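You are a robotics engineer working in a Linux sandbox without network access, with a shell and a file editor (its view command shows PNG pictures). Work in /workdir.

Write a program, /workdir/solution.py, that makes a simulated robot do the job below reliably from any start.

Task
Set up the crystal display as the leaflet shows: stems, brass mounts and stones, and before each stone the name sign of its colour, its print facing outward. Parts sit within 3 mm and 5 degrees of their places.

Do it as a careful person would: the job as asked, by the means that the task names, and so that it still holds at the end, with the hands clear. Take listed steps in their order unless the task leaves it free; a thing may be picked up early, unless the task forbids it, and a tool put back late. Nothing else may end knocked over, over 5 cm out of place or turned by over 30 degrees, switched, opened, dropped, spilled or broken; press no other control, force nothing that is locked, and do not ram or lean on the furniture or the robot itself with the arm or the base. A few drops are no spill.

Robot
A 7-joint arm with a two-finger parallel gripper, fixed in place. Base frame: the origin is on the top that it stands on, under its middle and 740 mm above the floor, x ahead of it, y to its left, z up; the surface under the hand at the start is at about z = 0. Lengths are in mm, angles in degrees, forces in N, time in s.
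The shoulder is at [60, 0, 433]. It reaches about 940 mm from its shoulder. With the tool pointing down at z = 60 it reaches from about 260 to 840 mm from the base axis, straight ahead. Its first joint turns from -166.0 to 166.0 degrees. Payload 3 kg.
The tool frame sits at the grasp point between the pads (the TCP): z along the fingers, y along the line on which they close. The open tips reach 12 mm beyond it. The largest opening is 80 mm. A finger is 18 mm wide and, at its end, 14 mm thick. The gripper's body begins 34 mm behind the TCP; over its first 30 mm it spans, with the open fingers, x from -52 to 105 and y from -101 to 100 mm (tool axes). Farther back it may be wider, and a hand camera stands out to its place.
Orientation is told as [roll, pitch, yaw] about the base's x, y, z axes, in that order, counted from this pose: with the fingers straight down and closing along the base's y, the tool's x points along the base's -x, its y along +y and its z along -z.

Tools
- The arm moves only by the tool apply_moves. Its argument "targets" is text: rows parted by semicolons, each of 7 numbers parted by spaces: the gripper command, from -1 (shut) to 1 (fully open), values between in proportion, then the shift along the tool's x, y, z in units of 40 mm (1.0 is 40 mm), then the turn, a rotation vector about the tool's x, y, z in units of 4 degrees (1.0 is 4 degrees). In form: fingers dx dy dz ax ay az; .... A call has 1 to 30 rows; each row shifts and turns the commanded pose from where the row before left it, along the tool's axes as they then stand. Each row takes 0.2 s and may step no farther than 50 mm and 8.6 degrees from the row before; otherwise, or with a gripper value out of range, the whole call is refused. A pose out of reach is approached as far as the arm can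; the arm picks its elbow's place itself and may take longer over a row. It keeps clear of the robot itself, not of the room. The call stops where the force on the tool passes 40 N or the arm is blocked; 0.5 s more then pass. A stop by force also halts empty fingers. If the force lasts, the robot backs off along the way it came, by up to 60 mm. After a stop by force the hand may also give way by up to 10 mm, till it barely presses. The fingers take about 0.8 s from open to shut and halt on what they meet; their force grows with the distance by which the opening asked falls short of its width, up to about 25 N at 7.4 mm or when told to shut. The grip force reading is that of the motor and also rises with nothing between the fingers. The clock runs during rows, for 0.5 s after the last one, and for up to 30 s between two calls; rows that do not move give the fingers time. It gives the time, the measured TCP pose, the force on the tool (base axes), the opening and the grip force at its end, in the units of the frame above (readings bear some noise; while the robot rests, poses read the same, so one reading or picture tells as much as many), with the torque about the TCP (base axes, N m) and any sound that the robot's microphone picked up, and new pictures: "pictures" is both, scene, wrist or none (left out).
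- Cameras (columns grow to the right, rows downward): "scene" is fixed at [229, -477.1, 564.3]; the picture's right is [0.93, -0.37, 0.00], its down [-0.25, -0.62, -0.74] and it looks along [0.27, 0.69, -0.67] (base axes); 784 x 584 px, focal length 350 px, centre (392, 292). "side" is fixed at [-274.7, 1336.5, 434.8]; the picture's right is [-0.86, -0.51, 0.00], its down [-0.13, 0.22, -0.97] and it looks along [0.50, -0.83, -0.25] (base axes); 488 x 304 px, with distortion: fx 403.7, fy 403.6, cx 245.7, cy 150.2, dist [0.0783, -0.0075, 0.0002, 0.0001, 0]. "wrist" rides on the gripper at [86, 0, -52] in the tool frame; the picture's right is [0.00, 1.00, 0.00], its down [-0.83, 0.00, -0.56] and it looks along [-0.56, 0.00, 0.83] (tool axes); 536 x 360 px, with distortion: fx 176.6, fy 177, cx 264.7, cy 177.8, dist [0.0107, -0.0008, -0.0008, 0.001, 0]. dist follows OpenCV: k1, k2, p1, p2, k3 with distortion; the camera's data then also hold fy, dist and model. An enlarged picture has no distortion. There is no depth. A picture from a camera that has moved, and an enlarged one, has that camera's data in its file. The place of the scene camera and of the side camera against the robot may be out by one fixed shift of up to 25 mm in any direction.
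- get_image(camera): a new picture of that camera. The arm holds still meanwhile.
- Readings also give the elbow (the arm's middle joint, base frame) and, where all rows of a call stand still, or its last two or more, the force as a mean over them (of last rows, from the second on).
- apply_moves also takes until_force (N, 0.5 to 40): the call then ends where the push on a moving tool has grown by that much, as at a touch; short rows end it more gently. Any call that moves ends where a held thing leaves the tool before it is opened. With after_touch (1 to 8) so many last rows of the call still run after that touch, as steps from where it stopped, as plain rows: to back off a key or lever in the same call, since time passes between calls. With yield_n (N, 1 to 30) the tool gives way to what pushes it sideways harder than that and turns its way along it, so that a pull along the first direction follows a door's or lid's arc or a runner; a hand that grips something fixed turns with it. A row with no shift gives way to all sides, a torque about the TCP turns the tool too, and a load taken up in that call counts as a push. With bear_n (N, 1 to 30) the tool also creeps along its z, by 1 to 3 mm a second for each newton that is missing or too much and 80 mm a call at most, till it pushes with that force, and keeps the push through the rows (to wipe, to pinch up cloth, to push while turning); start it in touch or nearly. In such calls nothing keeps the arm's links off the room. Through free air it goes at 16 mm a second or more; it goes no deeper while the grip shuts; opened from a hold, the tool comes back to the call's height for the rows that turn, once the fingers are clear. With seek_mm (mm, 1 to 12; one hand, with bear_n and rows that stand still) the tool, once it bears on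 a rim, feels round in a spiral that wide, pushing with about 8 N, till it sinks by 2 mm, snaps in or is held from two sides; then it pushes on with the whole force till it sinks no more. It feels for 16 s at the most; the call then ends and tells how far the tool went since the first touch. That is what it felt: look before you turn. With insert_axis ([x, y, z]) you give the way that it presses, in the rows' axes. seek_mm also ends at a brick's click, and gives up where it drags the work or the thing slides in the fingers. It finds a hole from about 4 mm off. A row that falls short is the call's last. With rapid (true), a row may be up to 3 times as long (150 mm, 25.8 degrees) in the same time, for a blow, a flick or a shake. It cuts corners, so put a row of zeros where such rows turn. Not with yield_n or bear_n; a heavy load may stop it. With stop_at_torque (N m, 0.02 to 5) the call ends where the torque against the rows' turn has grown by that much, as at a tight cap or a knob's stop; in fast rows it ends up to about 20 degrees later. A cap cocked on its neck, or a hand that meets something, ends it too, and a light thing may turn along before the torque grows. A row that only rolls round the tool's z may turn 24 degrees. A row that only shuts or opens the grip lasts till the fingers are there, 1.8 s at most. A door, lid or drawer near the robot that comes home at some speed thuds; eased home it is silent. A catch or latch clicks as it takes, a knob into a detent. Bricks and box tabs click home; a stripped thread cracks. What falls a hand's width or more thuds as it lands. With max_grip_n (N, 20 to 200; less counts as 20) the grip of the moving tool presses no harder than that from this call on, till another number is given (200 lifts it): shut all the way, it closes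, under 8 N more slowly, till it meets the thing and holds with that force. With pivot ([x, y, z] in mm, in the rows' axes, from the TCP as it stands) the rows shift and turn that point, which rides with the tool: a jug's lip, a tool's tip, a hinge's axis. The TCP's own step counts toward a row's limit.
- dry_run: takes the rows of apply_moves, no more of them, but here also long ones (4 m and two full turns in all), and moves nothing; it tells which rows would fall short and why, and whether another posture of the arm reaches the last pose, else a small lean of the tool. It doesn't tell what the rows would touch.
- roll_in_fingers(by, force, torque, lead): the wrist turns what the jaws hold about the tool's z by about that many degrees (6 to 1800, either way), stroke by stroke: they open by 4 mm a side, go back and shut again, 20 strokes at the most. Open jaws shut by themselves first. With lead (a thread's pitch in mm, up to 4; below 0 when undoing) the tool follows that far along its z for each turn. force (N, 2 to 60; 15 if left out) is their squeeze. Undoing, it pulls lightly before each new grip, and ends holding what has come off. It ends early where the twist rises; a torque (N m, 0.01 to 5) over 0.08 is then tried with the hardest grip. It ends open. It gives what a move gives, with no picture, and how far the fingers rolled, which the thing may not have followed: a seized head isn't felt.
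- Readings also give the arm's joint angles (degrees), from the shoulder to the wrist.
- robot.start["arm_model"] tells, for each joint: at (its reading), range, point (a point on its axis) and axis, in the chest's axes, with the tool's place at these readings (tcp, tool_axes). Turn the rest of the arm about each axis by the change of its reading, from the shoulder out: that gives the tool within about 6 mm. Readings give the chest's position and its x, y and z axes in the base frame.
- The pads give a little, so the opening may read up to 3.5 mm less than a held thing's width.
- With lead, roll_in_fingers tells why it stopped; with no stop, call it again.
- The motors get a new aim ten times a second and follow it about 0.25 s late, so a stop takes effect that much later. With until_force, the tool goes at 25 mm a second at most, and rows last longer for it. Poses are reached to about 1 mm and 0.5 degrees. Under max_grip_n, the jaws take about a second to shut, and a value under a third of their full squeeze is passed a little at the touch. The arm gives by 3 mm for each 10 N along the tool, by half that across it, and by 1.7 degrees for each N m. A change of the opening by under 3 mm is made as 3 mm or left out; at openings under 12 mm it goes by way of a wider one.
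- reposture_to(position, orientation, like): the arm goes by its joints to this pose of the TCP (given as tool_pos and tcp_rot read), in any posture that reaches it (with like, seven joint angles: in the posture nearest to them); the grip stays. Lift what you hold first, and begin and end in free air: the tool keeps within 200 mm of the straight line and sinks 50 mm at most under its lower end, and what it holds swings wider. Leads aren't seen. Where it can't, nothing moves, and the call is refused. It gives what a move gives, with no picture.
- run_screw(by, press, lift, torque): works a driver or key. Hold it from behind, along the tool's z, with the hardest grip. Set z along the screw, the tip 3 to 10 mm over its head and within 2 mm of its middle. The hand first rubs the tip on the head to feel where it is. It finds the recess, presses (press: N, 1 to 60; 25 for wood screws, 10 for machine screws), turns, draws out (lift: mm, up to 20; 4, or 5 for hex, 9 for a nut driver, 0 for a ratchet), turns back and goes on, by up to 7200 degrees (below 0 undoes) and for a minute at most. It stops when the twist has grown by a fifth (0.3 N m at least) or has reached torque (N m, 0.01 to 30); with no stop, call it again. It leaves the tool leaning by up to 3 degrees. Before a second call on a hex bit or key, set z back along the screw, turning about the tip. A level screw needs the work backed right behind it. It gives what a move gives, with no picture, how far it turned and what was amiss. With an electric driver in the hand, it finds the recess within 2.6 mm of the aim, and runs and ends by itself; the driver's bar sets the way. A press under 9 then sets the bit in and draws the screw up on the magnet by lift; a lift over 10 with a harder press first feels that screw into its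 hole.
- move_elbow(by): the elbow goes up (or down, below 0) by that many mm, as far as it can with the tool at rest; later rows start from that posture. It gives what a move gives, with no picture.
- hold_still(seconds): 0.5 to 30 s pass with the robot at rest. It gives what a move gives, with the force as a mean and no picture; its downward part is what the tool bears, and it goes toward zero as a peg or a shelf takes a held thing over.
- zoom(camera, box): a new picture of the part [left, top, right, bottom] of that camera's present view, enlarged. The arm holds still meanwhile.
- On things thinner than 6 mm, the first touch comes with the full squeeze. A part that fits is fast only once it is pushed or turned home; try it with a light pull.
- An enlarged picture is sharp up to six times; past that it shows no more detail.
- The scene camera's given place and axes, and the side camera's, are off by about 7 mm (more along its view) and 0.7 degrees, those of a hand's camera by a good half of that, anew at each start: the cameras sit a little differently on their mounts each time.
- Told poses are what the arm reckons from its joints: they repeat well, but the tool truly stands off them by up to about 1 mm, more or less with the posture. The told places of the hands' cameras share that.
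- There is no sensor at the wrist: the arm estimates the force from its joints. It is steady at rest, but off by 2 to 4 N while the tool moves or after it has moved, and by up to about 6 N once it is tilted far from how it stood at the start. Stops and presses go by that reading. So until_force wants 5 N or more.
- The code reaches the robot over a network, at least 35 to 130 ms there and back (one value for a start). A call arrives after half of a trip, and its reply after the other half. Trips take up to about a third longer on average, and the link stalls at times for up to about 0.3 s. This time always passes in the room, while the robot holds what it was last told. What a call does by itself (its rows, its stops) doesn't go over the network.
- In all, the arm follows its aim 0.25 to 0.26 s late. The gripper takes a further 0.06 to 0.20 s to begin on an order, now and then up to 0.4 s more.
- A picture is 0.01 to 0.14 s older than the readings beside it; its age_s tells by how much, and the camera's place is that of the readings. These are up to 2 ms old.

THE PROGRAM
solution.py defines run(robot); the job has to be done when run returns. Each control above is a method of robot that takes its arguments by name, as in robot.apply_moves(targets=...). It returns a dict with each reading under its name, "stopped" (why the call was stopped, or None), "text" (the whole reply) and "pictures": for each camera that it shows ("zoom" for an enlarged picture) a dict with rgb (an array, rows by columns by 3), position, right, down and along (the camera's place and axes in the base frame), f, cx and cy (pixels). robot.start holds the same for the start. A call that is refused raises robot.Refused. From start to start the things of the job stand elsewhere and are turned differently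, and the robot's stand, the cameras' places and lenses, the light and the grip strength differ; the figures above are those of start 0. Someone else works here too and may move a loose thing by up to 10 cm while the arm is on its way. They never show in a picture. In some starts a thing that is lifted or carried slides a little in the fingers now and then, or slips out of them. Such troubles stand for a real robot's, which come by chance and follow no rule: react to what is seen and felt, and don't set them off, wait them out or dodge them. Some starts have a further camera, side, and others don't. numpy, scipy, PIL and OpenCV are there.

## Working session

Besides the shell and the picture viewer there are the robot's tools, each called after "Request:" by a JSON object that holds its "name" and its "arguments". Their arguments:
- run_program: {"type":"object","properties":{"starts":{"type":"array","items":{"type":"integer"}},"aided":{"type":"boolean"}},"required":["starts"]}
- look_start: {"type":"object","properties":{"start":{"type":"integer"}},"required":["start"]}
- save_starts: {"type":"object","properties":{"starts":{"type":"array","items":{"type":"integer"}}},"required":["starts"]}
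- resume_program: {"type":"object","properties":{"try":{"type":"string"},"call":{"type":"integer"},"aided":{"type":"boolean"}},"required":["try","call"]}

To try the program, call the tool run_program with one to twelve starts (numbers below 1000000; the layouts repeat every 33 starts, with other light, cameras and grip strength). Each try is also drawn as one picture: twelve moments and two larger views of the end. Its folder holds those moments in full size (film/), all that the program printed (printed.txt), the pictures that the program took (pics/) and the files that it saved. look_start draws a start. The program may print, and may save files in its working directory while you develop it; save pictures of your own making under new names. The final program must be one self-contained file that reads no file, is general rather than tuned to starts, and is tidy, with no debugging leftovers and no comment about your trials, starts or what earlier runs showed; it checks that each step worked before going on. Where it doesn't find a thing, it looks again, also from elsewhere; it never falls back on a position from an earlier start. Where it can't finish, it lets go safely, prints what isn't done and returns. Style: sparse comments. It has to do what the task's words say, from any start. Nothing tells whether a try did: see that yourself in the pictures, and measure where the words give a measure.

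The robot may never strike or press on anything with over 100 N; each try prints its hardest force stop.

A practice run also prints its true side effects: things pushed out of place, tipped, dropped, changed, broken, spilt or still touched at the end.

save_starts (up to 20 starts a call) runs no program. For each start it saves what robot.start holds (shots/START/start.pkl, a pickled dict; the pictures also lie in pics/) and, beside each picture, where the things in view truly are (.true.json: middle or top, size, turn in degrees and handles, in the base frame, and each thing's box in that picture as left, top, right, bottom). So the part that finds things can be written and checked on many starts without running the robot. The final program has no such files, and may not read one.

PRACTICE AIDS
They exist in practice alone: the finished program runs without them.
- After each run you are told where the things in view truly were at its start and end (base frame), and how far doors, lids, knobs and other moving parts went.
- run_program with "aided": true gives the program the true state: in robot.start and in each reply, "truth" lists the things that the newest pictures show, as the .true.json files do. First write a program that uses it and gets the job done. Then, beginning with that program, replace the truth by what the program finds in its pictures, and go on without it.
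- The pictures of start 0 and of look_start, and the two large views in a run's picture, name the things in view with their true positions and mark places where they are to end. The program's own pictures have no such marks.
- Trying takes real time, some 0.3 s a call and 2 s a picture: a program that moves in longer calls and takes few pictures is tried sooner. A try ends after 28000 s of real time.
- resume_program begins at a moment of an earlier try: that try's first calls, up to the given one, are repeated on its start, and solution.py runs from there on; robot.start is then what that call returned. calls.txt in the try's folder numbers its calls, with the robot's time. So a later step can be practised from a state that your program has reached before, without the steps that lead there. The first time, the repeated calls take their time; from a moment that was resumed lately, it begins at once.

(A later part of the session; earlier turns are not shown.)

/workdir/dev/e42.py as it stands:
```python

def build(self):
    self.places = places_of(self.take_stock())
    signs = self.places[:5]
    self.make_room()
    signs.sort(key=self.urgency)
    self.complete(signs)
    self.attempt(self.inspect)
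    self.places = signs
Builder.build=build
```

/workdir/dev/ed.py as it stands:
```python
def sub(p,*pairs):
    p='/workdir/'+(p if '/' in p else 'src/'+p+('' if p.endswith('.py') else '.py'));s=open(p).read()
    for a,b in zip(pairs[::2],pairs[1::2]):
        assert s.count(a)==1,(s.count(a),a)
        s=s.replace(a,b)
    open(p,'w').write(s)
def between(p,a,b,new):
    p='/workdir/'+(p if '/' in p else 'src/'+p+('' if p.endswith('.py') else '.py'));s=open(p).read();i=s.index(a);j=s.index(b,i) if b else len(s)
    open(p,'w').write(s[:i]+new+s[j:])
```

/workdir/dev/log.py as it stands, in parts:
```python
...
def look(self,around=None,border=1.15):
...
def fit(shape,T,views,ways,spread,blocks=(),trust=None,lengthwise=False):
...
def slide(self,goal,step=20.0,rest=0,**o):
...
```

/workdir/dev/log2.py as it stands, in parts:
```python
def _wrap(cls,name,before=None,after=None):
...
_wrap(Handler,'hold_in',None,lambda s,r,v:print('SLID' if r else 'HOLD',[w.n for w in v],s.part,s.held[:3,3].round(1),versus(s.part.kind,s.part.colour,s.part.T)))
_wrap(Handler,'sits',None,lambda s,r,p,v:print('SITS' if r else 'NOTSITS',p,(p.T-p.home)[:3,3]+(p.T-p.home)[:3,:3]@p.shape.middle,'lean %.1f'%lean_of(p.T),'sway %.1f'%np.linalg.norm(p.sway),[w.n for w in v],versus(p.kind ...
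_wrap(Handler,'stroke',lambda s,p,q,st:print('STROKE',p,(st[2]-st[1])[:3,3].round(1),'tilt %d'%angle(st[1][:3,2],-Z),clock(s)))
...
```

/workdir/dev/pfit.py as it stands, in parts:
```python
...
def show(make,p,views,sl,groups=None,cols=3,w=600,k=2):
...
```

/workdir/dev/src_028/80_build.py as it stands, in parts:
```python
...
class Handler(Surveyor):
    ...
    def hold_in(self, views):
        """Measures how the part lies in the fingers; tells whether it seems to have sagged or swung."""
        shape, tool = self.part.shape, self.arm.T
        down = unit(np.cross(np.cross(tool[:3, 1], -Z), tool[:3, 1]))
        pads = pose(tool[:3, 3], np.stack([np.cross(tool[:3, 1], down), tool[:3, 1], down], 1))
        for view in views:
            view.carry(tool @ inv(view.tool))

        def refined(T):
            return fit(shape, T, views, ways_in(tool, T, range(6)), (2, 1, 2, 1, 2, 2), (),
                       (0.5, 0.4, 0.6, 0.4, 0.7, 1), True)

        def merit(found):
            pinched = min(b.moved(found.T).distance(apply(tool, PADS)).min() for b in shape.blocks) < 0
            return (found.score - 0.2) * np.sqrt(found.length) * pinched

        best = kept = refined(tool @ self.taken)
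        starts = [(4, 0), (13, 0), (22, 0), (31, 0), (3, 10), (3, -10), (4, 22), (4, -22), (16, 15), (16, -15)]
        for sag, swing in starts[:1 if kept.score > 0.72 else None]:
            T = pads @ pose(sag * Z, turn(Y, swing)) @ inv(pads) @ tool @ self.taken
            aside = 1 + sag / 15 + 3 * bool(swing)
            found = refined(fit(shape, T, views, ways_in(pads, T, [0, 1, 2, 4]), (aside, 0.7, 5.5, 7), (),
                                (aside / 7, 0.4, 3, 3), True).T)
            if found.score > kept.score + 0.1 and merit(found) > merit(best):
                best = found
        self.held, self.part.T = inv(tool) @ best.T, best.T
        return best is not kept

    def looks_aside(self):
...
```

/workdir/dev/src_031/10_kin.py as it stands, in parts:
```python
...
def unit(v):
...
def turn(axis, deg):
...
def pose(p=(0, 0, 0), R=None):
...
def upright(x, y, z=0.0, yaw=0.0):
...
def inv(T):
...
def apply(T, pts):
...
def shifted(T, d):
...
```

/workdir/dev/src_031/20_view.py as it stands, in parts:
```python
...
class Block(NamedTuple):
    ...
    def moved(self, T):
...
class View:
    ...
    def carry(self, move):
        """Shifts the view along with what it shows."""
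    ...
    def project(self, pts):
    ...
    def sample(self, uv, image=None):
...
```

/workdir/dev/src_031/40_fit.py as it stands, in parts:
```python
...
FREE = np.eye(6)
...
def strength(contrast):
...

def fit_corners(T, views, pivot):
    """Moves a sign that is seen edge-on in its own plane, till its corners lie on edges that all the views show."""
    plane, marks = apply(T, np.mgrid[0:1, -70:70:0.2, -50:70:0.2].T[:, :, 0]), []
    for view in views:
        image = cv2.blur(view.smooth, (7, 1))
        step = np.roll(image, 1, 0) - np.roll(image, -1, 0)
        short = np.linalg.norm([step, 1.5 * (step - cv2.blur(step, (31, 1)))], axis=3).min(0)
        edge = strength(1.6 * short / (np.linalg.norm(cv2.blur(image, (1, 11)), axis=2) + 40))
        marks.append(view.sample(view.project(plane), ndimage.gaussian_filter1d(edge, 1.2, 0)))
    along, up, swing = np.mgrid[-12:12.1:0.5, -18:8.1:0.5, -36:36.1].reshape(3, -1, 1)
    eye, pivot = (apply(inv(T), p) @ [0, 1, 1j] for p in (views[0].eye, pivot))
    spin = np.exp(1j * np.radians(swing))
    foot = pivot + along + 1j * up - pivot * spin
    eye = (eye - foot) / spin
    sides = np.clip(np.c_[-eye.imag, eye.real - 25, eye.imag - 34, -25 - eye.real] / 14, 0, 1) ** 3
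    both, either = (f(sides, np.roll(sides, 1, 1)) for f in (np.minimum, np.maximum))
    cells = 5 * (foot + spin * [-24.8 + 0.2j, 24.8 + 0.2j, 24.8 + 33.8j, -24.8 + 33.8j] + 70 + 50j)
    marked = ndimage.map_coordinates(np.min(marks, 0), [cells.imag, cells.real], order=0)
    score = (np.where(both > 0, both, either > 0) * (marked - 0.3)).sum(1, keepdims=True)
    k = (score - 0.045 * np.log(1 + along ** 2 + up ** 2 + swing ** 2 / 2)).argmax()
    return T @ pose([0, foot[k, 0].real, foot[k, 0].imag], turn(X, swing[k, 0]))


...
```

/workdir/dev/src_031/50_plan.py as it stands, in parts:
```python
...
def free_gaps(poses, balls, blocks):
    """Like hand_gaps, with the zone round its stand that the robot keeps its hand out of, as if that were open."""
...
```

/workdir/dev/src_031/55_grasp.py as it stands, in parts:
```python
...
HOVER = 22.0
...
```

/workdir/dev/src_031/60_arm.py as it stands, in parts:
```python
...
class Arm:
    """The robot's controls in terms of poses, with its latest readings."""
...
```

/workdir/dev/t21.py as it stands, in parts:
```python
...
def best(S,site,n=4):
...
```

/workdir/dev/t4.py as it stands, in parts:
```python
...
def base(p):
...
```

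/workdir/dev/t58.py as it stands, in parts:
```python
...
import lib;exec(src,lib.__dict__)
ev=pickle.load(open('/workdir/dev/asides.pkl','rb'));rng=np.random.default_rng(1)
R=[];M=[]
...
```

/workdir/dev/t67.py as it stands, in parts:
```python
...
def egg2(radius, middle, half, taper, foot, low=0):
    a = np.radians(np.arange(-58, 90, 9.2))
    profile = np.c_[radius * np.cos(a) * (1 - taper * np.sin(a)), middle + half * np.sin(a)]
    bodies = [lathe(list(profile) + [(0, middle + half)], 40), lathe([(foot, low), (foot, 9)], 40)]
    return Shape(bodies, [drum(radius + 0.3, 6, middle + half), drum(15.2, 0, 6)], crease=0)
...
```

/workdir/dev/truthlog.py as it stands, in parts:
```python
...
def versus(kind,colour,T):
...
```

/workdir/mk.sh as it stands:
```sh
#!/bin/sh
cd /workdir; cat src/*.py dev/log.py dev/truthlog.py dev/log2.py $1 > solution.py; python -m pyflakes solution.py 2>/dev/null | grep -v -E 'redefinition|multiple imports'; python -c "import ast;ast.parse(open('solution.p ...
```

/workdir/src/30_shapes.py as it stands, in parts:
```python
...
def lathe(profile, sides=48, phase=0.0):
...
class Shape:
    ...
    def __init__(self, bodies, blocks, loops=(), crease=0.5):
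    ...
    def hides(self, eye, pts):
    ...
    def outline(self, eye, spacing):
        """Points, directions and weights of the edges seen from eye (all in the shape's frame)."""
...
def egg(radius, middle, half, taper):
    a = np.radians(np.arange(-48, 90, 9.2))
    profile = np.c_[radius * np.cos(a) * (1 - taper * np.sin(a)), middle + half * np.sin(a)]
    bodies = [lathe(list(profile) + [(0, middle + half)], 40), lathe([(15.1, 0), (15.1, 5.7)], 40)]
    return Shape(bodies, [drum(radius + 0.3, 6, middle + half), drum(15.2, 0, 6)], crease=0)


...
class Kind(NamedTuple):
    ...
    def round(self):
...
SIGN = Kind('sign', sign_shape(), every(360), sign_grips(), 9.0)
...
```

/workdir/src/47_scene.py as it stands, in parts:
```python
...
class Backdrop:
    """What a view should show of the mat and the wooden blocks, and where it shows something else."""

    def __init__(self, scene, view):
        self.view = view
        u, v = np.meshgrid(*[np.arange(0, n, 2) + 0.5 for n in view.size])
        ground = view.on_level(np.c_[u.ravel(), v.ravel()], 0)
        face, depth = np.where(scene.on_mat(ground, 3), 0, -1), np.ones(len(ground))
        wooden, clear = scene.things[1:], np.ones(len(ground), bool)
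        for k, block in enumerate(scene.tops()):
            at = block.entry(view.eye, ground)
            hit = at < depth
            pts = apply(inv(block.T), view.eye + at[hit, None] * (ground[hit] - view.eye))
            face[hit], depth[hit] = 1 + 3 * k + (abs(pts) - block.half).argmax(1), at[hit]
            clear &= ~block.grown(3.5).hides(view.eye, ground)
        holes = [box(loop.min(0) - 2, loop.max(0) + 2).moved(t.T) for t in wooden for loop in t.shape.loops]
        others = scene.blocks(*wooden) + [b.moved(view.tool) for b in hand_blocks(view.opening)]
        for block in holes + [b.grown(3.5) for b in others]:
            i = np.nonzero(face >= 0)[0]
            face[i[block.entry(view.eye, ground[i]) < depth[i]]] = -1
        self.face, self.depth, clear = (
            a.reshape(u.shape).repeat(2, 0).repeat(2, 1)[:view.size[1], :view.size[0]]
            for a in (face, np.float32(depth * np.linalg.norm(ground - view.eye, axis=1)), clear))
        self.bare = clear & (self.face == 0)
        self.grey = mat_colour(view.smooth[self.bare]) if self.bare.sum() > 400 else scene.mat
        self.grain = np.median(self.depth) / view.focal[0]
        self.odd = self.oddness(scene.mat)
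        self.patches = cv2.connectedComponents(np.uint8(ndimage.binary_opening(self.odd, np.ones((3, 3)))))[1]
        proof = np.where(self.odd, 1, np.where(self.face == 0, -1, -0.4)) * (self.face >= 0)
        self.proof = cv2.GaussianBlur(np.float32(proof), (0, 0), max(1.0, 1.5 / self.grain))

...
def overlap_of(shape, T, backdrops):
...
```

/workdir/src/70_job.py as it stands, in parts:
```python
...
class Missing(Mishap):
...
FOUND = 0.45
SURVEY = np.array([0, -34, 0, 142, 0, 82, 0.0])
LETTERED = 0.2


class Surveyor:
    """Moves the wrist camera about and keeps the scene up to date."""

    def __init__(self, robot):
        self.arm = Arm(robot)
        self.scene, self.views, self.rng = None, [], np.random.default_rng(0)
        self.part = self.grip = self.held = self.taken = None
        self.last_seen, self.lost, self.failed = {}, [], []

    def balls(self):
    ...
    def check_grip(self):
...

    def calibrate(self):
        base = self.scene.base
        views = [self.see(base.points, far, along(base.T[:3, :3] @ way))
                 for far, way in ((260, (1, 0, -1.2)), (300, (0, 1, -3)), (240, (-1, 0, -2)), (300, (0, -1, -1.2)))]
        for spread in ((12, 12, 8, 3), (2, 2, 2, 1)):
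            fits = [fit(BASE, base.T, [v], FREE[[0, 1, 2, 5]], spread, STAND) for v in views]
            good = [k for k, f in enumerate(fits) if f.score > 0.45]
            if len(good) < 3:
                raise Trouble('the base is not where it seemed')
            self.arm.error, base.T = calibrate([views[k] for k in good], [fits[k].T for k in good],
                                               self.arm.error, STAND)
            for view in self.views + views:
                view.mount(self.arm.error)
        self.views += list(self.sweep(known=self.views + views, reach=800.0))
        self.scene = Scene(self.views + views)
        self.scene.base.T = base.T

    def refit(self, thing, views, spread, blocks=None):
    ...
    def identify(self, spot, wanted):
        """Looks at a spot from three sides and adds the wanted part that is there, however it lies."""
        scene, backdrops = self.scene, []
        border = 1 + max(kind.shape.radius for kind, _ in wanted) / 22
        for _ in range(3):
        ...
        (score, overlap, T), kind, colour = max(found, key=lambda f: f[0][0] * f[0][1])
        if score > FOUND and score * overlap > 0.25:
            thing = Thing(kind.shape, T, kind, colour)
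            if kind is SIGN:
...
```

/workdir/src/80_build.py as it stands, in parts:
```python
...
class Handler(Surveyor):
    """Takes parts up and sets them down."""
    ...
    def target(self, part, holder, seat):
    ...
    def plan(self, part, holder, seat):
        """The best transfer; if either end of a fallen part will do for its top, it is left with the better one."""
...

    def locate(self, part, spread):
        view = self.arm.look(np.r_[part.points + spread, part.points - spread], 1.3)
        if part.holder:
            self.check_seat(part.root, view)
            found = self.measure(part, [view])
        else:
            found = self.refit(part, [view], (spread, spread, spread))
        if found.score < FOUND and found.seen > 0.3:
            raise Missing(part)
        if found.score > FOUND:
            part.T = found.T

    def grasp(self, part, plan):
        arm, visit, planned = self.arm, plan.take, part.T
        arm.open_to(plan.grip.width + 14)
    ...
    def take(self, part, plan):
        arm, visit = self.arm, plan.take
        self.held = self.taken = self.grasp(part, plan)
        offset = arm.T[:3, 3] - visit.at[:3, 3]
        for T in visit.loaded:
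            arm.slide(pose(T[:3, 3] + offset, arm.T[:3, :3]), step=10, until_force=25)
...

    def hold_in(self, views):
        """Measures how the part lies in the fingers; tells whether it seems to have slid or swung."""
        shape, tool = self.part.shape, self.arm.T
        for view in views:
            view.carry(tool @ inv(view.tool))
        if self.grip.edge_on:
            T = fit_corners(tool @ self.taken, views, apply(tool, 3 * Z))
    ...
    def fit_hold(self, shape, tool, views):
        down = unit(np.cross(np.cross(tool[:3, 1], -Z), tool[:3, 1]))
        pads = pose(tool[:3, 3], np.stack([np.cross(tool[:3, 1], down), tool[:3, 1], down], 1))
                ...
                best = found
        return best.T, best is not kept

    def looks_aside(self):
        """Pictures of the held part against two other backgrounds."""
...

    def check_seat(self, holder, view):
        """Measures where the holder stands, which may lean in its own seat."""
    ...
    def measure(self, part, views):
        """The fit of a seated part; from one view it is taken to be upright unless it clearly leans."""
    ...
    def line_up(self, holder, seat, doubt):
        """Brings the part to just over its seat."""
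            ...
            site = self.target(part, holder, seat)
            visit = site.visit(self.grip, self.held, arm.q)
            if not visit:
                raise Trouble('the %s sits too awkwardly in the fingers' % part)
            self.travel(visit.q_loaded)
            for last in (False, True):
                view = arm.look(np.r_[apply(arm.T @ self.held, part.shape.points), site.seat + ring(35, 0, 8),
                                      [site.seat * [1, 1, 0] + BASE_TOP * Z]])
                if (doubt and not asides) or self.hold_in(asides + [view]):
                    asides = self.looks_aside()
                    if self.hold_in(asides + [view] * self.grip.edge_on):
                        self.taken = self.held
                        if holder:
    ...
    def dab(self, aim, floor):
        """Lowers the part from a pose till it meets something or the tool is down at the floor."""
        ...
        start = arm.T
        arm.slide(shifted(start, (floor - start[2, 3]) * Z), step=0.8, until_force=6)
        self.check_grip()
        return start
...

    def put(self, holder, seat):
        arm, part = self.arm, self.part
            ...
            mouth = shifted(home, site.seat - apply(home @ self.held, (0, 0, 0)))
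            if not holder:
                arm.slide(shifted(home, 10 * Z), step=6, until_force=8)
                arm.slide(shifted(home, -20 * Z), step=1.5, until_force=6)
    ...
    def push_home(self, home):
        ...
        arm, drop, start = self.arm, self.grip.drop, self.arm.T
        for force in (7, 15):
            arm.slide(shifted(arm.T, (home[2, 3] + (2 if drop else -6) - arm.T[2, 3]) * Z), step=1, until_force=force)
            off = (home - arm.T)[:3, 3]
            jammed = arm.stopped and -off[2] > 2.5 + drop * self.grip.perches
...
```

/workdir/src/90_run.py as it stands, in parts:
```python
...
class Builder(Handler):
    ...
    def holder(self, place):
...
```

View /tmp/a.png

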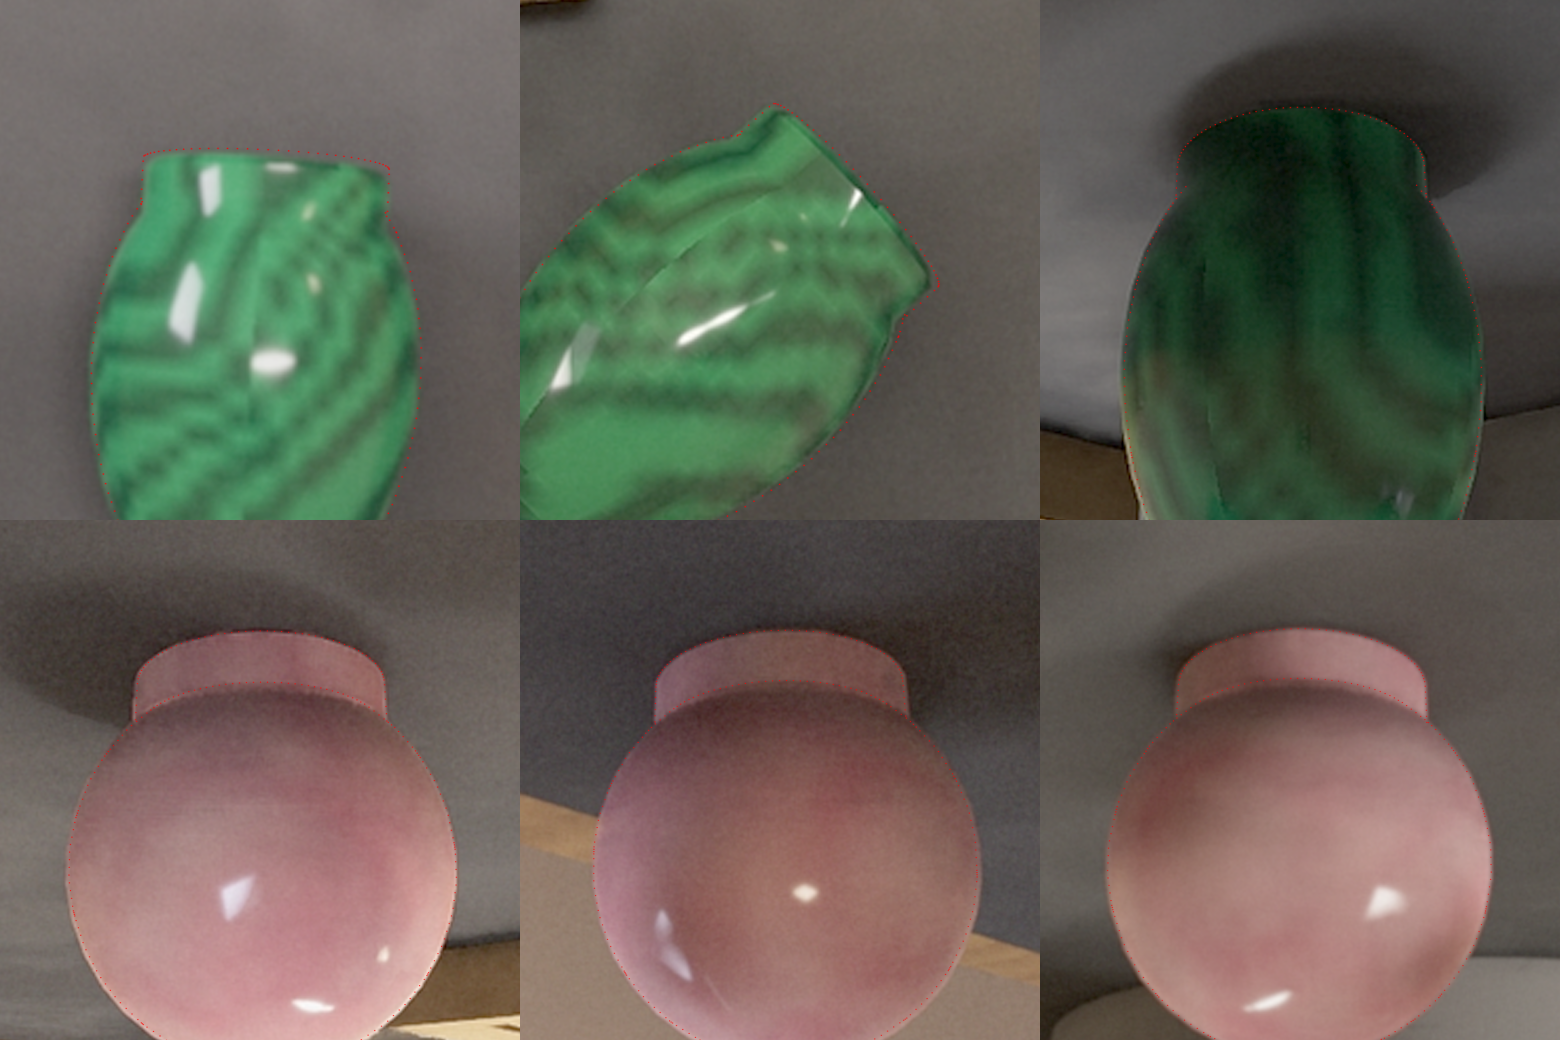

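```bash
cd /workdir && cat > /tmp/e.py <<'EOF'
import sys; sys.path.insert(0,'/workdir/dev')
from ed import *
sub('30_shapes', "np.arange(-48, 90, 9.2)", "np.arange(-58, 90, 9.2)", "lathe([(15.1, 0), (15.1, 5.7)], 40)", "lathe([(14.5, 0), (15, 0.7), (14.9, 9)], 40)")
sub('47_scene', "    def __init__(self, scene, view):\n        self.view = view", "    def __init__(self, scene, view, *without):\n        self.view = view",
 "others = scene.blocks(*wooden) +", "others = scene.blocks(*wooden, *without) +")
sub('70_job', "LETTERED = 0.2\n", '''LETTERED = 0.2


def convincing(score, overlap):
    """Whether a part is there, by the score of its edges and the overlap of its outline."""
    return score * overlap > 0.25 and (score > FOUND or overlap > 0.8)
''', "if score > FOUND and score * overlap > 0.25:", "if convincing(score, overlap):",
"self.part = self.grip = self.held = self.taken = None", "self.part = self.grip = self.held = self.taken = self.meant = None")
between('80_build', "    def locate(self, part, spread):", "    def grasp(self", '''    def locate(self, part, spread):
        view = self.arm.look(np.r_[part.points + spread, part.points - spread], 1.3)
        if part.holder:
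            self.check_seat(part.root, view)
            found, overlap = self.measure(part, [view]), 0.0
        else:
            found = self.refit(part, [view], (spread, spread, spread))
            overlap = overlap_of(part.shape, found.T, [Backdrop(self.scene, view, part)])
        if found.score > FOUND or convincing(found.score, overlap):
            part.T = found.T
        elif found.seen > 0.3:
            raise Missing(part)

''')
sub('80_build', "        self.held = self.taken = self.grasp(part, plan)\n", "        self.held = self.taken = self.grasp(part, plan)\n        self.meant = plan.held\n")
between('80_build', "    def hold_in(self, views):", "        down = unit(", '''    def hold_in(self, views):
        """Measures how the part lies in the fingers; tells whether it seems to have slid or swung."""
        shape, tool = self.part.shape, self.arm.T
        for view in views:
            view.carry(tool @ inv(view.tool))
''')
sub('80_build', "        return best.T, best is not kept\n", "        self.held, self.part.T = inv(tool) @ best.T, best.T\n        return best is not kept\n",
'''    def check_seat(self, holder, view):''', '''    def square_up(self, mouth):
        """Stands a sign that is seen edge-on on the wood beside its slot, which levels it and tells how low it hangs."""
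        arm, blocks = self.arm, self.scene.blocks(self.part, *self.scene.things[1:])
        sides = moved(mouth, np.outer((8, -8), unit(mouth[:3, 1] * [1, 1, 0])))
        beside = sides[free_gaps(sides, self.balls(), blocks).argmax()]
        if self.dab(shifted(beside, HOVER * Z), mouth[2, 3] - 8) is not None and arm.stopped:
            arm.slide(shifted(beside, -10 * Z), step=0.8, until_force=12)
            self.taken = self.held @ pose((mouth - arm.T)[2, 3] * Z)
        arm.slide(shifted(arm.T, 14 * Z), step=5)
        views = self.looks_aside() + [arm.look(apply(arm.T @ self.taken, SIGN.shape.points), 1.6)]
        for view in views:
            view.carry(arm.T @ inv(view.tool))
        T = fit_corners(arm.T @ self.taken, views)
        self.part.T = fit(SIGN.shape, T, views, FREE[:4], (1, 1, 1, 1), (), (0.4, 0.5, 0.3, 0.3), True).T
        self.held = self.taken = inv(arm.T) @ self.part.T

    def check_seat(self, holder, view):''',
'''            visit = site.visit(self.grip, self.held, arm.q)
            if not visit:
''', '''            visit = site.visit(self.grip, self.held, arm.q)
            if not visit and abs(apply(self.held - self.meant, part.shape.points)).max() < 2.5:
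                visit = site.visit(self.grip, self.meant, arm.q)
            if not visit:
''',
'''                if (doubt and not asides) or self.hold_in(asides + [view]):
                    asides = self.looks_aside()
                    if self.hold_in(asides + [view] * self.grip.edge_on):
''', '''                if not self.grip.edge_on and ((doubt and not asides) or self.hold_in(asides + [view])):
                    asides = self.looks_aside()
                    if self.hold_in(asides):
''',
"step=0.8, until_force=6)\n        self.check_grip()", "step=0.6, until_force=6)\n        self.check_grip()",
'''        for force in (7, 15):
            arm.slide(shifted(arm.T, (home[2, 3] + (2 if drop else -6) - arm.T[2, 3]) * Z), step=1, until_force=force)
''', '''        floor = home[2, 3] + (2 if drop else -6)
        for force in (7, 15):
            arm.slide(shifted(arm.T, (floor - arm.T[2, 3]) * Z), step=0.6, until_force=force)
''')
between('80_build', "    def put(self, holder, seat):", "            if not holder:\n                arm.slide(shifted(home, 10", '''    def aims(self, holder, seat, visit):
        """The tool's poses with the part at the mouth of its seat and home in it."""
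        home = (holder.home @ seat if holder else seat) @ upright(0, 0, 0, visit.turn) @ inv(self.held)
        return shifted(home, self.target(self.part, holder, seat).seat - (home @ self.held)[:3, 3]), home

    def put(self, holder, seat):
        arm, part = self.arm, self.part
        part.trials += 1
        for tries in (3, 4, 7) if self.grip.edge_on else (6, 14):
            visit = self.line_up(holder, seat, tries > 6)
            if holder and self.grip.edge_on:
                self.square_up(self.aims(holder, seat, visit)[0])
            mouth, home = self.aims(holder, seat, visit)
''')
between('40_fit', "def fit_corners(", "def calibrate(", '''def fit_corners(T, views):
    """Moves a sign that is seen edge-on along its length, till its corners lie on edges that all the views show."""
    spots = np.array([(0, y, z) for y in (-24.8, 24.8) for z in (0.2, 33.8)])
    spots = spots[~SIGN.shape.hides(apply(inv(T), views[0].eye), spots)]
    along, up, swing = np.mgrid[-12:12.1:0.25, -1.5:1.6:0.25, -2:2.1:0.5].reshape(3, -1, 1, 1)
    pts, marks = apply(T, spots + along * Y + up * Z + np.radians(swing) * np.cross(X, spots)), []
    for view in views:
        image = cv2.blur(view.smooth, (7, 1))
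        step = np.roll(image, 1, 0) - np.roll(image, -1, 0)
        short = np.linalg.norm([step, 1.5 * (step - cv2.blur(step, (31, 1)))], axis=3).min(0)
        edge = strength(1.6 * short / (np.linalg.norm(cv2.blur(image, (1, 11)), axis=2) + 40))
        marks.append(view.sample(view.project(pts), ndimage.gaussian_filter1d(edge, 1.2, 0)))
    doubt = 0.045 * np.log(1 + along ** 2) + 0.06 * up ** 2 + 0.04 * swing ** 2
    k = (np.min(marks, 0).sum(1) - doubt.ravel()).argmax()
    return T @ pose([0, along.flat[k], up.flat[k]], turn(X, swing.flat[k]))


''')
sub('dev/log2.py', "_wrap(Handler,'sits',", "_wrap(Handler,'square_up',lambda s,m:setattr(s,'_h',s.held),lambda s,r,m:print('SQUARED',len(SHOTS),s.part,'moved',(inv(s._h)@s.held)[:3,3].round(1),versus(SIGN,s.part.colour,s.part.T)))\n_wrap(Handler,'sits',")
print('ok')
EOF
python /tmp/e.py; cat dev/e42.py > dev/e44.py; cat >> dev/e44.py <<'EOF'
_gr=Handler.grasp;CASES=[(15,0),(-15,0),(0,11),(8,11),(-25,4),(-8,12),(25,0),(0,0),(4,0),(-4,6)];DONE=set()
def grasp(self,part,plan):
    if part.colour in DONE or not plan.grip.edge_on or plan.grip.drop: return _gr(self,part,plan)
    sw,up=CASES[(len(DONE)+5*(self.scene.base.T[0,3]>385))%len(CASES)];DONE.add(part.colour);print('EXP swing',sw,'slide',up)
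    at=shifted(plan.take.at@pose(R=turn(Y,sw)),up*Z)
    _gr(self,part,plan._replace(take=plan.take._replace(at=at)));return plan.held
Handler.grasp=grasp
_sq=Handler.square_up
def square_up(self,mouth):
    s=Arm.slide
    def sl(a,*x,**k):
        r=s(a,*x,**k)
        if k.get('until_force') in (6,12): print('EXP   z %.1f F'%(a.T-mouth)[2,3],a.force.round(),bool(a.stopped),versus(SIGN,self.part.colour,a.T@self.held))
        return r
    Arm.slide=sl
    try: _sq(self,mouth)
    finally: Arm.slide=s
Handler.square_up=square_up
EOF
./mk.sh dev/e44.py && echo built
```

```text
ok
built
```

Request:
{"name": "run_program", "arguments": {"starts": [147,134,138,143], "aided": true}}

```text
start 147: the program ran to its end; ended at 402 s after 278 calls; force stops 0; side effects: none; picture: runs/033_start147/film.png
truly, at the start (base frame, mm): short brass stem middle [298.0, 205.0, 42.0], turned -94.0 degrees; brass mount middle [377.0, 149.0, 13.0], turned -170.0 degrees; purple amethyst stone middle [141.0, -247.0, 33.0], turned -15.0 degrees; purple name sign middle [319.0, -406.0, 28.0], turned -81.0 degrees; medium brass stem middle [304.0, 305.0, 57.0], turned -94.0 degrees; brass mount middle [223.0, 104.0, 13.0], turned -7.0 degrees; pink rose quartz stone middle [324.0, -655.0, 22.0], turned -70.0 degrees; pink name sign middle [399.0, -394.0, 28.0], turned -81.0 degrees; long brass stem middle [307.0, 355.0, 72.0], turned -94.0 degrees; brass mount middle [429.0, -127.0, 13.0], turned 110.0 degrees; green malachite stone middle [361.0, -527.0, 29.0], turned -6.0 degrees; green name sign middle [240.0, -418.0, 28.0], turned -81.0 degrees; medium brass stem middle [295.0, 155.0, 57.0], turned -94.0 degrees; brass mount middle [393.0, 83.0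, 13.0], turned -146.0 degrees; blue lapis stone middle [507.0, -411.0, 35.0], turned -121.0 degrees; blue name sign middle [359.0, -400.0, 28.0], turned -81.0 degrees
truly, at the end (base frame, mm): short brass stem middle [298.0, 205.0, 42.0], turned -94.0 degrees; brass mount middle [377.0, 149.0, 13.0], turned -170.0 degrees; purple amethyst stone middle [141.0, -247.0, 33.0], turned -15.0 degrees; purple name sign middle [246.0, -6.0, 40.0], turned -90.0 degrees; medium brass stem middle [304.0, 305.0, 57.0], turned -94.0 degrees; brass mount middle [223.0, 104.0, 13.0], turned -7.0 degrees; pink rose quartz stone middle [324.0, -655.0, 22.0], turned -70.0 degrees; pink name sign middle [246.0, -68.0, 40.0], turned -90.0 degrees; long brass stem middle [307.0, 355.0, 72.0], turned -94.0 degrees; brass mount middle [429.0, -127.0, 13.0], turned 110.0 degrees; green malachite stone middle [361.0, -527.0, 29.0], turned -6.0 degrees; green name sign middle [246.0, -130.0, 40.0], turned -90.0 degrees; medium brass stem middle [295.0, 155.0, 57.0], turned -94.0 degrees; brass mount middle [393.0, 83.0, 13.0], turned -146.0 degrees; blue lapis stone middle [507.0, -411.0, 35.0], turned -121.0 degrees; blue name sign middle [246.0, -192.0, 40.0], turned -90.0 degrees

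start 134: the program ran to its end; ended at 567 s after 405 calls; force stops 0; side effects: none; picture: runs/033_start134/film.png
truly, at the start (base frame, mm): short brass stem middle [316.0, 264.0, 42.0], turned -43.0 degrees; brass mount middle [483.0, 82.0, 13.0], turned -18.0 degrees; purple amethyst stone middle [849.0, -290.0, 33.0], turned -75.0 degrees; purple name sign middle [605.0, -203.0, 28.0], turned -55.0 degrees; medium brass stem middle [244.0, 332.0, 57.0], turned -43.0 degrees; brass mount middle [262.0, -17.0, 13.0], turned -83.0 degrees; pink rose quartz stone middle [630.0, -355.0, 22.0], turned 109.0 degrees; pink name sign middle [670.0, -157.0, 28.0], turned -55.0 degrees; long brass stem middle [207.0, 366.0, 72.0], turned -43.0 degrees; brass mount middle [124.0, 300.0, 13.0], turned 141.0 degrees; green malachite stone middle [850.0, -164.0, 29.0], turned -111.0 degrees; green name sign middle [539.0, -249.0, 28.0], turned -55.0 degrees; medium brass stem middle [353.0, 229.0, 57.0], turned -43.0 degrees; brass mount middle [456.0, 358.0, 13.0], turned 89.0 degrees; blue lapis stone middle [709.0, -251.0, 35.0], turned -28.0 degrees; blue name sign middle [637.0, -180.0, 28.0], turned -55.0 degrees
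truly, at the end (base frame, mm): short brass stem middle [316.0, 264.0, 42.0], turned -43.0 degrees; brass mount middle [483.0, 82.0, 13.0], turned -18.0 degrees; purple amethyst stone middle [849.0, -290.0, 33.0], turned -75.0 degrees; purple name sign middle [319.0, 29.0, 40.0], turned -45.0 degrees; medium brass stem middle [244.0, 332.0, 57.0], turned -43.0 degrees; brass mount middle [262.0, -17.0, 13.0], turned -83.0 degrees; pink rose quartz stone middle [630.0, -355.0, 22.0], turned 109.0 degrees; pink name sign middle [363.0, -15.0, 40.0], turned -45.0 degrees; long brass stem middle [207.0, 366.0, 72.0], turned -43.0 degrees; brass mount middle [124.0, 300.0, 13.0], turned 141.0 degrees; green malachite stone middle [850.0, -164.0, 29.0], turned -111.0 degrees; green name sign middle [407.0, -59.0, 40.0], turned -45.0 degrees; medium brass stem middle [353.0, 229.0, 57.0], turned -43.0 degrees; brass mount middle [456.0, 358.0, 13.0], turned 89.0 degrees; blue lapis stone middle [709.0, -251.0, 35.0], turned -28.0 degrees; blue name sign middle [451.0, -104.0, 40.0], turned -45.0 degrees

start 138: the program ran to its end; ended at 1855 s after 1086 calls; force stops 0; side effects: none; picture: runs/033_start138/film.png
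truly, at the start (base frame, mm): short brass stem middle [251.0, 335.0, 42.0], turned -44.0 degrees; brass mount middle [464.0, 116.0, 13.0], turned -59.0 degrees; purple amethyst stone middle [529.0, 39.0, 33.0], turned -148.0 degrees; purple name sign middle [573.0, -54.0, 28.0], turned -45.0 degrees; medium brass stem middle [179.0, 405.0, 57.0], turned -44.0 degrees; brass mount middle [217.0, -18.0, 13.0], turned 155.0 degrees; pink rose quartz stone middle [755.0, 70.0, 22.0], turned -102.0 degrees; pink name sign middle [630.0, 3.0, 28.0], turned -45.0 degrees; long brass stem middle [143.0, 439.0, 72.0], turned -44.0 degrees; brass mount middle [59.0, 457.0, 13.0], turned 27.0 degrees; green malachite stone middle [621.0, -216.0, 29.0], turned 35.0 degrees; green name sign middle [517.0, -111.0, 28.0], turned -45.0 degrees; medium brass stem middle [286.0, 300.0, 57.0], turned -44.0 degrees; brass mount middle [175.0, 165.0, 13.0], turned -10.0 degrees; blue lapis stone middle [537.0, -317.0, 35.0], turned 84.0 degrees; blue name sign middle [601.0, -26.0, 28.0], turned -45.0 degrees
truly, at the end (base frame, mm): short brass stem middle [251.0, 335.0, 42.0], turned -44.0 degrees; brass mount middle [464.0, 116.0, 13.0], turned -59.0 degrees; purple amethyst stone middle [529.0, 39.0, 33.0], turned -148.0 degrees; purple name sign middle [380.0, -32.0, 40.0], turned -45.0 degrees; medium brass stem middle [179.0, 405.0, 57.0], turned -44.0 degrees; brass mount middle [145.0, -69.0, 13.0], turned 152.0 degrees; pink rose quartz stone middle [755.0, 70.0, 22.0], turned -102.0 degrees; pink name sign middle [515.0, -111.0, 28.0], turned -44.0 degrees; long brass stem middle [143.0, 439.0, 72.0], turned -44.0 degrees; brass mount middle [59.0, 457.0, 13.0],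 turned 27.0 degrees; green malachite stone middle [621.0, -216.0, 29.0], turned 35.0 degrees; green name sign middle [530.0, -75.0, 34.0], turned -40.0 degrees; medium brass stem middle [286.0, 300.0, 57.0], turned -44.0 degrees; brass mount middle [314.0, 508.0, 13.0], turned 167.0 degrees; blue lapis stone middle [537.0, -317.0, 35.0], turned 84.0 degrees; blue name sign middle [336.0, 12.0, 40.0], turned -45.0 degrees

start 143: the program ran to its end; ended at 521 s after 370 calls; force stops 0; side effects: none; picture: runs/033_start143/film.png
truly, at the start (base frame, mm): short brass stem middle [301.0, 279.0, 42.0], turned -45.0 degrees; brass mount middle [391.0, 363.0, 13.0], turned 148.0 degrees; purple amethyst stone middle [784.0, -132.0, 33.0], turned -37.0 degrees; purple name sign middle [604.0, -150.0, 28.0], turned -43.0 degrees; medium brass stem middle [230.0, 350.0, 57.0], turned -45.0 degrees; brass mount middle [424.0, 176.0, 13.0], turned -80.0 degrees; pink rose quartz stone middle [729.0, -193.0, 22.0], turned -56.0 degrees; pink name sign middle [658.0, -92.0, 28.0], turned -43.0 degrees; long brass stem middle [194.0, 385.0, 72.0], turned -45.0 degrees; brass mount middle [53.0, 294.0, 13.0], turned 170.0 degrees; green malachite stone middle [863.0, -197.0, 29.0], turned -178.0 degrees; green name sign middle [549.0, -209.0, 28.0], turned -43.0 degrees; medium brass stem middle [336.0, 244.0, 57.0], turned -45.0 degrees; brass mount middle [90.0, 416.0, 13.0], turned -62.0 degrees; blue lapis stone middle [437.0, -275.0, 35.0], turned -95.0 degrees; blue name sign middle [631.0, -121.0, 28.0], turned -43.0 degrees
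truly, at the end (base frame, mm): short brass stem middle [301.0, 279.0, 42.0], turned -45.0 degrees; brass mount middle [391.0, 363.0, 13.0], turned 148.0 degrees; purple amethyst stone middle [784.0, -132.0, 33.0], turned -37.0 degrees; purple name sign middle [284.0, 64.0, 40.0], turned -45.0 degrees; medium brass stem middle [230.0, 350.0, 57.0], turned -45.0 degrees; brass mount middle [424.0, 176.0, 13.0], turned -80.0 degrees; pink rose quartz stone middle [729.0, -193.0, 22.0], turned -56.0 degrees; pink name sign middle [328.0, 20.0, 40.0], turned -45.0 degrees; long brass stem middle [194.0, 385.0, 72.0], turned -45.0 degrees; brass mount middle [53.0, 294.0, 13.0], turned 170.0 degrees; green malachite stone middle [863.0, -197.0, 29.0], turned -178.0 degrees; green name sign middle [372.0, -24.0, 40.0], turned -45.0 degrees; medium brass stem middle [336.0, 244.0, 57.0], turned -45.0 degrees; brass mount middle [90.0, 416.0, 13.0], turned -62.0 degrees; blue lapis stone middle [437.0, -275.0, 35.0], turned -95.0 degrees; blue name sign middle [416.0, -68.0, 40.0], turned -45.0 degrees
```

```bash
cd /workdir && for d in runs/033*; do echo == $d; grep -E "^(EXP|SQUARED|FEEL|Trouble|Not done|Trace|NOTSITS|TILT)" $d/printed.txt | sed -E 's/  +/ /g; s/toolx \[[^]]*\]//; s/ F \[[^]]*\]//; s/^EXP z/ z/; s/ sign//; s/^( z.*) err \[[^]]*\]/\1/; s/^FEEL [a-z]+ (True|False) \[[^]]*\]/ \1/' | awk '/^ /{printf "%s;",$0;next}{printf "\n%s",$0}' | cut -c1-130; done
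```

```text
== runs/033_start134

EXP swing -8 slide 12 z 14.3 True lean 0/8; z 14.2 True lean 0/8;
SQUARED 30 green moved [ -0.4 -0.1 -15.2] err [ 2.9 -2.4 -3.1] lean 0/8 True  pecks 1;
NOTSITS green [ 2.32 -1.33 3.51] lean 11.2 sway 5.9 [30, 31] err [ 3.9 -2.3 -0.8] lean 11/12
NOTSITS green [ 1.94 -1.26 3.78] lean 11.8 sway 5.7 [30, 31, 32] err [ 3.1 -2.5 -0.4] lean 12/12
NOTSITS green [ 1.37 -0.6 3.91] lean 11.7 sway 4.8 [31, 32, 33] err [ 3. -3.8 -0.5] lean 12/12
Trouble: the green sits askew z -0.3 True lean 0/0; z -0.4 True lean 0/0;
SQUARED 42 green moved [0.3 3.2 0.2] err [ 0.3 0.6 -0.1] lean 0/0 True  pecks 1;
EXP swing 25 slide 0 z 8.3 True lean 0/25; z 8.1 True lean 0/25;
SQUARED 52 purple moved [-0.6 3.5 -7.9] err [-4.5 3.6 -7.9] lean 0/25 True  pecks 2;
NOTSITS purple [0.12 0.07 4.1 ] lean 11.6 sway 3.4 [52, 53] err [-0.6 0.1 -0.2] lean 12/11
NOTSITS purple [0.65 0.5 4.75] lean 11.5 sway 3.3 [52, 53, 54] err [0.4 1.6 0.1] lean 11/11
NOTSITS purple [0.88 0.59 4.44] lean 11.6 sway 3.1 [53, 54, 55] err [0.7 0.9 0.4] lean 12/11
Trouble: the purple sits askew z -0.1 True lean 0/0; z -0.1 True lean 0/0;
SQUARED 64 purple moved [-0.3 1.8 -0.9] err [ 1. -0.4 -0.7] lean 1/0 True  pecks 2;
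EXP swing 0 slide 0 z -0.7 True lean 0/?; z -0.7 True lean 0/?;
SQUARED 74 yellow moved [ 0.2 -0.4 0.3] lean 0/? True  pecks 1;
EXP swing 4 slide 0 z 1.0 True lean 0/4; z 0.5 True lean 0/3;
SQUARED 84 pink moved [-0.3 -0.4 0.3] err [ 0. -0.2 -0.3] lean 2/3 True  pecks 1;
EXP swing -4 slide 6 z 7.0 True lean 0/4; z 6.8 True lean 0/3;
SQUARED 94 blue moved [-0.5 0.3 -6.7] err [ 1.2 -0.5 -1. ] lean 2/3 True  pecks 2;
== runs/033_start138

EXP swing 15 slide 0 z 3.8 True lean 0/12; z 3.8 True lean 0/12;
SQUARED 32 green moved [-0.5 0.1 -3.9] err [ 0.4 -1.9 -4.8] lean 1/12 True  pecks 1;
NOTSITS green [ 1.62 -0.85 4.4 ] lean 12.2 sway 5.4 [32, 33] err [ 2.2 -2.7 0. ] lean 12/12
NOTSITS green [ 0.3 -0.71 3.69] lean 12.3 sway 4.4 [32, 33, 34] err [ 2.1 -3.7 -0.6] lean 12/12
NOTSITS green [ 1.51 -0.98 3.87] lean 11.9 sway 5.2 [33, 34, 35] err [ 2.3 -2.7 -0.5] lean 12/12
Trouble: the green sits askew z 0.4 True lean 0/0; z 0.4 True lean 0/0;
SQUARED 44 green moved [ 0.1 4.9 -0.4] err [ 0.3 -0.6 0.7] lean 1/0 True  pecks 1;
EXP swing -15 slide 0 z 4.7 True lean 0/15; z 4.7 True lean 0/15;
SQUARED 54 purple moved [ 0.4 -3.2 -4.7] err [ 6.1 -5.8 -4.8] lean 0/15 True  pecks 1;
EXP swing 0 slide 11 z 10.6 True lean 0/?; z 10.5 True lean 0/?;
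SQUARED 64 yellow moved [ -0.1 -0.1 -10.2] lean 1/? True  pecks 1;
EXP swing 8 slide 11
Trouble: the pink stayed behind z 1.2 True lean 0/0; z 1.2 True lean 0/0;
SQUARED 78 pink moved [-0.2 0.8 -1.5] err [-0.3 -0.2 0.3] lean 0/0 True  pecks 1;
EXP swing -25 slide 4 z 10.2 True lean 0/25; z 10.2 True lean 0/25;
SQUARED 88 blue moved [-0.6 6. -8.7] err [-10.4 8.8 -6.3] lean 1/25 True  pecks 2;
NOTSITS blue [ 0. -0. -0.] lean 0.0 sway 0.0 [88, 89] err [-8.5 9.5 -9.6] lean 0/28
NOTSITS blue [ 0. -0. -0.] lean 0.0 sway 0.0 [88, 89, 90] err [-8.6 9.9 -9.5] lean 0/28
NOTSITS blue [ 0. -0. -0.] lean 0.0 sway 0.0 [89, 90, 91] err [-8.5 9.3 -9.1] lean 0/28
Trouble: the blue is not where it was
Trouble: the mount is not where it was z 0.4 True lean 0/0; z 0.3 True lean 0/0;
SQUARED 118 pink moved [ 0.4 -0.2 -0.4] err [ 0.1 1. -0.6] lean 0/0 True  pecks 1; z 0.2 True lean 0/0; z 0.2 True lean 0/0;
SQUARED 128 green moved [ 0.1 1.7 -0.3] err [-0.1 -0.4 -0.4] lean 0/0 True  pecks 1;
Trouble: the green is not where it was z -1.0 True lean 0/25; z -1.0 True lean 0/25;
SQUARED 145 green moved [0.2 3.1 0.7] err [-200.6 80. 26.7] lean 1/25 True  pecks 1; z -0.7 True lean 0/0; z -0.6 True lean 0/0;
SQUARED 155 pink moved [0.1 0. 0.9] err [-0.9 0.1 0.4] lean 0/0 True  pecks 1; z 0.6 True lean 0/0; z 0.5 True lean 0/0;
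SQUARED 165 pink moved [ 0.4 0.2 -0.5] err [ 0.1 0.6 -0. ] lean 0/0 True  pecks 1; z 11.3 True lean 0/25; z 11.2 True lean 0/25;
SQUARED 175 green moved [ -0. -2.5 -10.4] err [24.3 -5.2 15.3] lean 2/25 False  pecks 3; z 2.5 True lean 0/24; z 2.5 True lean 0/2
SQUARED 180 green moved [ 0.3 1.1 -2.1] err [20. -1.8 15.9] lean 0/24 False  pecks 4; z 1.0 True lean 0/24; z 1.0 True lean 0/24;
SQUARED 185 green moved [ 0.3 2. -1.1] err [20. 0.9 14.9] lean 0/24 False  pecks 7;
Trouble: the green does not go in
TILT blue name 3 t=1362 z -9.6 False lean 0/23;
SQUARED 190 green moved [-0.4 3.4 0.3] err [32.8 17.2 7.4] lean 1/23 True  pecks 1;
NOTSITS green [ 2.32 -1.5 3.64] lean 11.7 sway 6.1 [190, 191] err [43.4 19.5 -3.3] lean 12/23
NOTSITS green [ 2.54 -2.03 3.75] lean 11.9 sway 6.7 [190, 191, 192] err [43.8 19. -2.7] lean 12/23
NOTSITS green [0.26 0.14 4.38] lean 11.8 sway 3.6 [191, 192, 193] err [41.6 19.9 -2.9] lean 12/23
Trouble: the green sits askew z 0.3 True lean 0/23; z 0.2 True lean 0/23;
SQUARED 202 green moved [ 0.2 3.6 -0.4] err [-201.8 83.5 28.2] lean 0/23
TILT blue name 0 t=1479 True  pecks 1; z -0.7 True lean 0/0; z -0.8 True lean 0/0;
SQUARED 212 pink moved [0.3 0.6 0.7] err [-1. -0.1 1. ] lean 1/0 True  pecks 1; z 0.1 True lean 0/0; z 0.1 True lean 0/0;
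SQUARED 222 pink moved [ 0.1 1.9 -0.3] err [ 0.2 -0.1 -0.5] lean 1/0 True  pecks 1; z 0.3 True lean 0/0; z 0.1 True lean 0/0;
SQUARED 232 blue moved [ 0.1 -0.6 -0.2] err [ 38. -51.2 22.9] lean 0/0 True  pecks 1;
NOTSITS purple [0.32 0.1 0.04] lean 2.4 sway 1.0 [238, 239] err [-131.7 130.7 0. ] lean 2/0
NOTSITS purple [0.32 0.1 0.04] lean 2.4 sway 1.0 [238, 239, 240] err [-132.5 131.3 -0.3] lean 2/0
NOTSITS purple [0.32 0.09 0.04] lean 2.4 sway 1.0 [239, 240, 241] err [-131.8 131.9 0. ] lean 2/0
NOTSITS purple [0.32 0.1 0.04] lean 2.4 sway 1.0 [240, 241, 242] err [-131.4 130.8 -0.1] lean 2/0
Trouble: the purple is not where it was
Not done: purple
Not done: pink
== runs/033_start143

EXP swing -8 slide 12 z 15.1 True lean 1/8; z 15.0 True lean 1/8;
SQUARED 31 green moved [ -0.5 3.2 -14.8] err [-0.7 -1.3 -3.4] lean 1/8 True  pecks 1;
NOTSITS green [ 1.57 -1.42 3.99] lean 11.6 sway 5.5 [31, 32] err [ 1.7 -1.8 -0.7] lean 12/12
NOTSITS green [ 1.4 -1.35 3.91] lean 11.6 sway 5.4 [31, 32, 33] err [ 2.1 -1.8 -0.3] lean 12/12
NOTSITS green [0.09 0.04 4.08] lean 11.7 sway 3.5 [32, 33, 34] err [ 0.6 -1.8 -1.1] lean 12/12
Trouble: the green sits askew z 1.0 True lean 0/0; z 1.0 True lean 0/0;
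SQUARED 43 green moved [ 1. 1.8 -1.2] err [0.3 1.2 0.5] lean 0/0 True  pecks 1;
EXP swing 25 slide 0 z 7.3 True lean 0/25; z 7.4 True lean 0/25;
SQUARED 53 purple moved [-0.4 0.1 -6.9] err [-3.5 2.8 -8.7] lean 1/25 True  pecks 1;
NOTSITS purple [-0.68 0.69 3.98] lean 11.9 sway 4.5 [53, 54] err [-3.6 3. -0.6] lean 12/12
NOTSITS purple [-0.85 0.61 3.96] lean 11.9 sway 4.6 [53, 54, 55] err [-3.6 2.2 -1. ] lean 12/12
NOTSITS purple [-0.51 1.18 3.97] lean 12.1 sway 4.7 [54, 55, 56] err [-2.7 2.8 -0.4] lean 12/12
Trouble: the purple sits askew z -0.6 True lean 0/0; z -0.7 True lean 0/0;
SQUARED 65 purple moved [-0.8 -1.3 -0.2] err [-0.4 -1.4 -1.1] lean 2/0 True  pecks 1;
EXP swing 0 slide 0 z -0.8 True lean 0/?; z -0.8 True lean 0/?;
SQUARED 75 yellow moved [ 0.8 -0.2 0.7] lean 0/? True  pecks 1;
EXP swing 4 slide 0 z 2.0 True lean 0/3; z 1.8 True lean 0/3;
SQUARED 85 pink moved [-0.7 1. -0.5] err [-0.6 -0.1 -0.7] lean 2/3 True  pecks 1;
EXP swing -4 slide 6 z 7.6 True lean 0/3; z 7.4 True lean 0/3;
SQUARED 95 blue moved [ 0.8 -2. -6.6] err [-0.5 1. 0. ] lean 3/3 True  pecks 1;
== runs/033_start147

EXP swing 15 slide 0 z 4.3 True lean 0/15; z 4.0 True lean 1/14;
SQUARED 31 green moved [ 0.6 -4.4 -3.9] err [ 0.7 -3.1 -5.2] lean 0/14 True  pecks 1; True  pecks 1; True  pecks 1;
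EXP swing -15 slide 0 z 6.2 True lean 0/?; z 5.7 True lean 0/?;
SQUARED 55 yellow moved [-0.4 -5.5 -5.1] lean 1/? True  pecks 1;
EXP swing 0 slide 11 z 10.9 True lean 0/0; z 11.0 True lean 0/0;
SQUARED 65 blue moved [ 0.8 -0.1 -11.1] err [ 0.7 -1. 0.1] lean 0/0 True  pecks 1;
```

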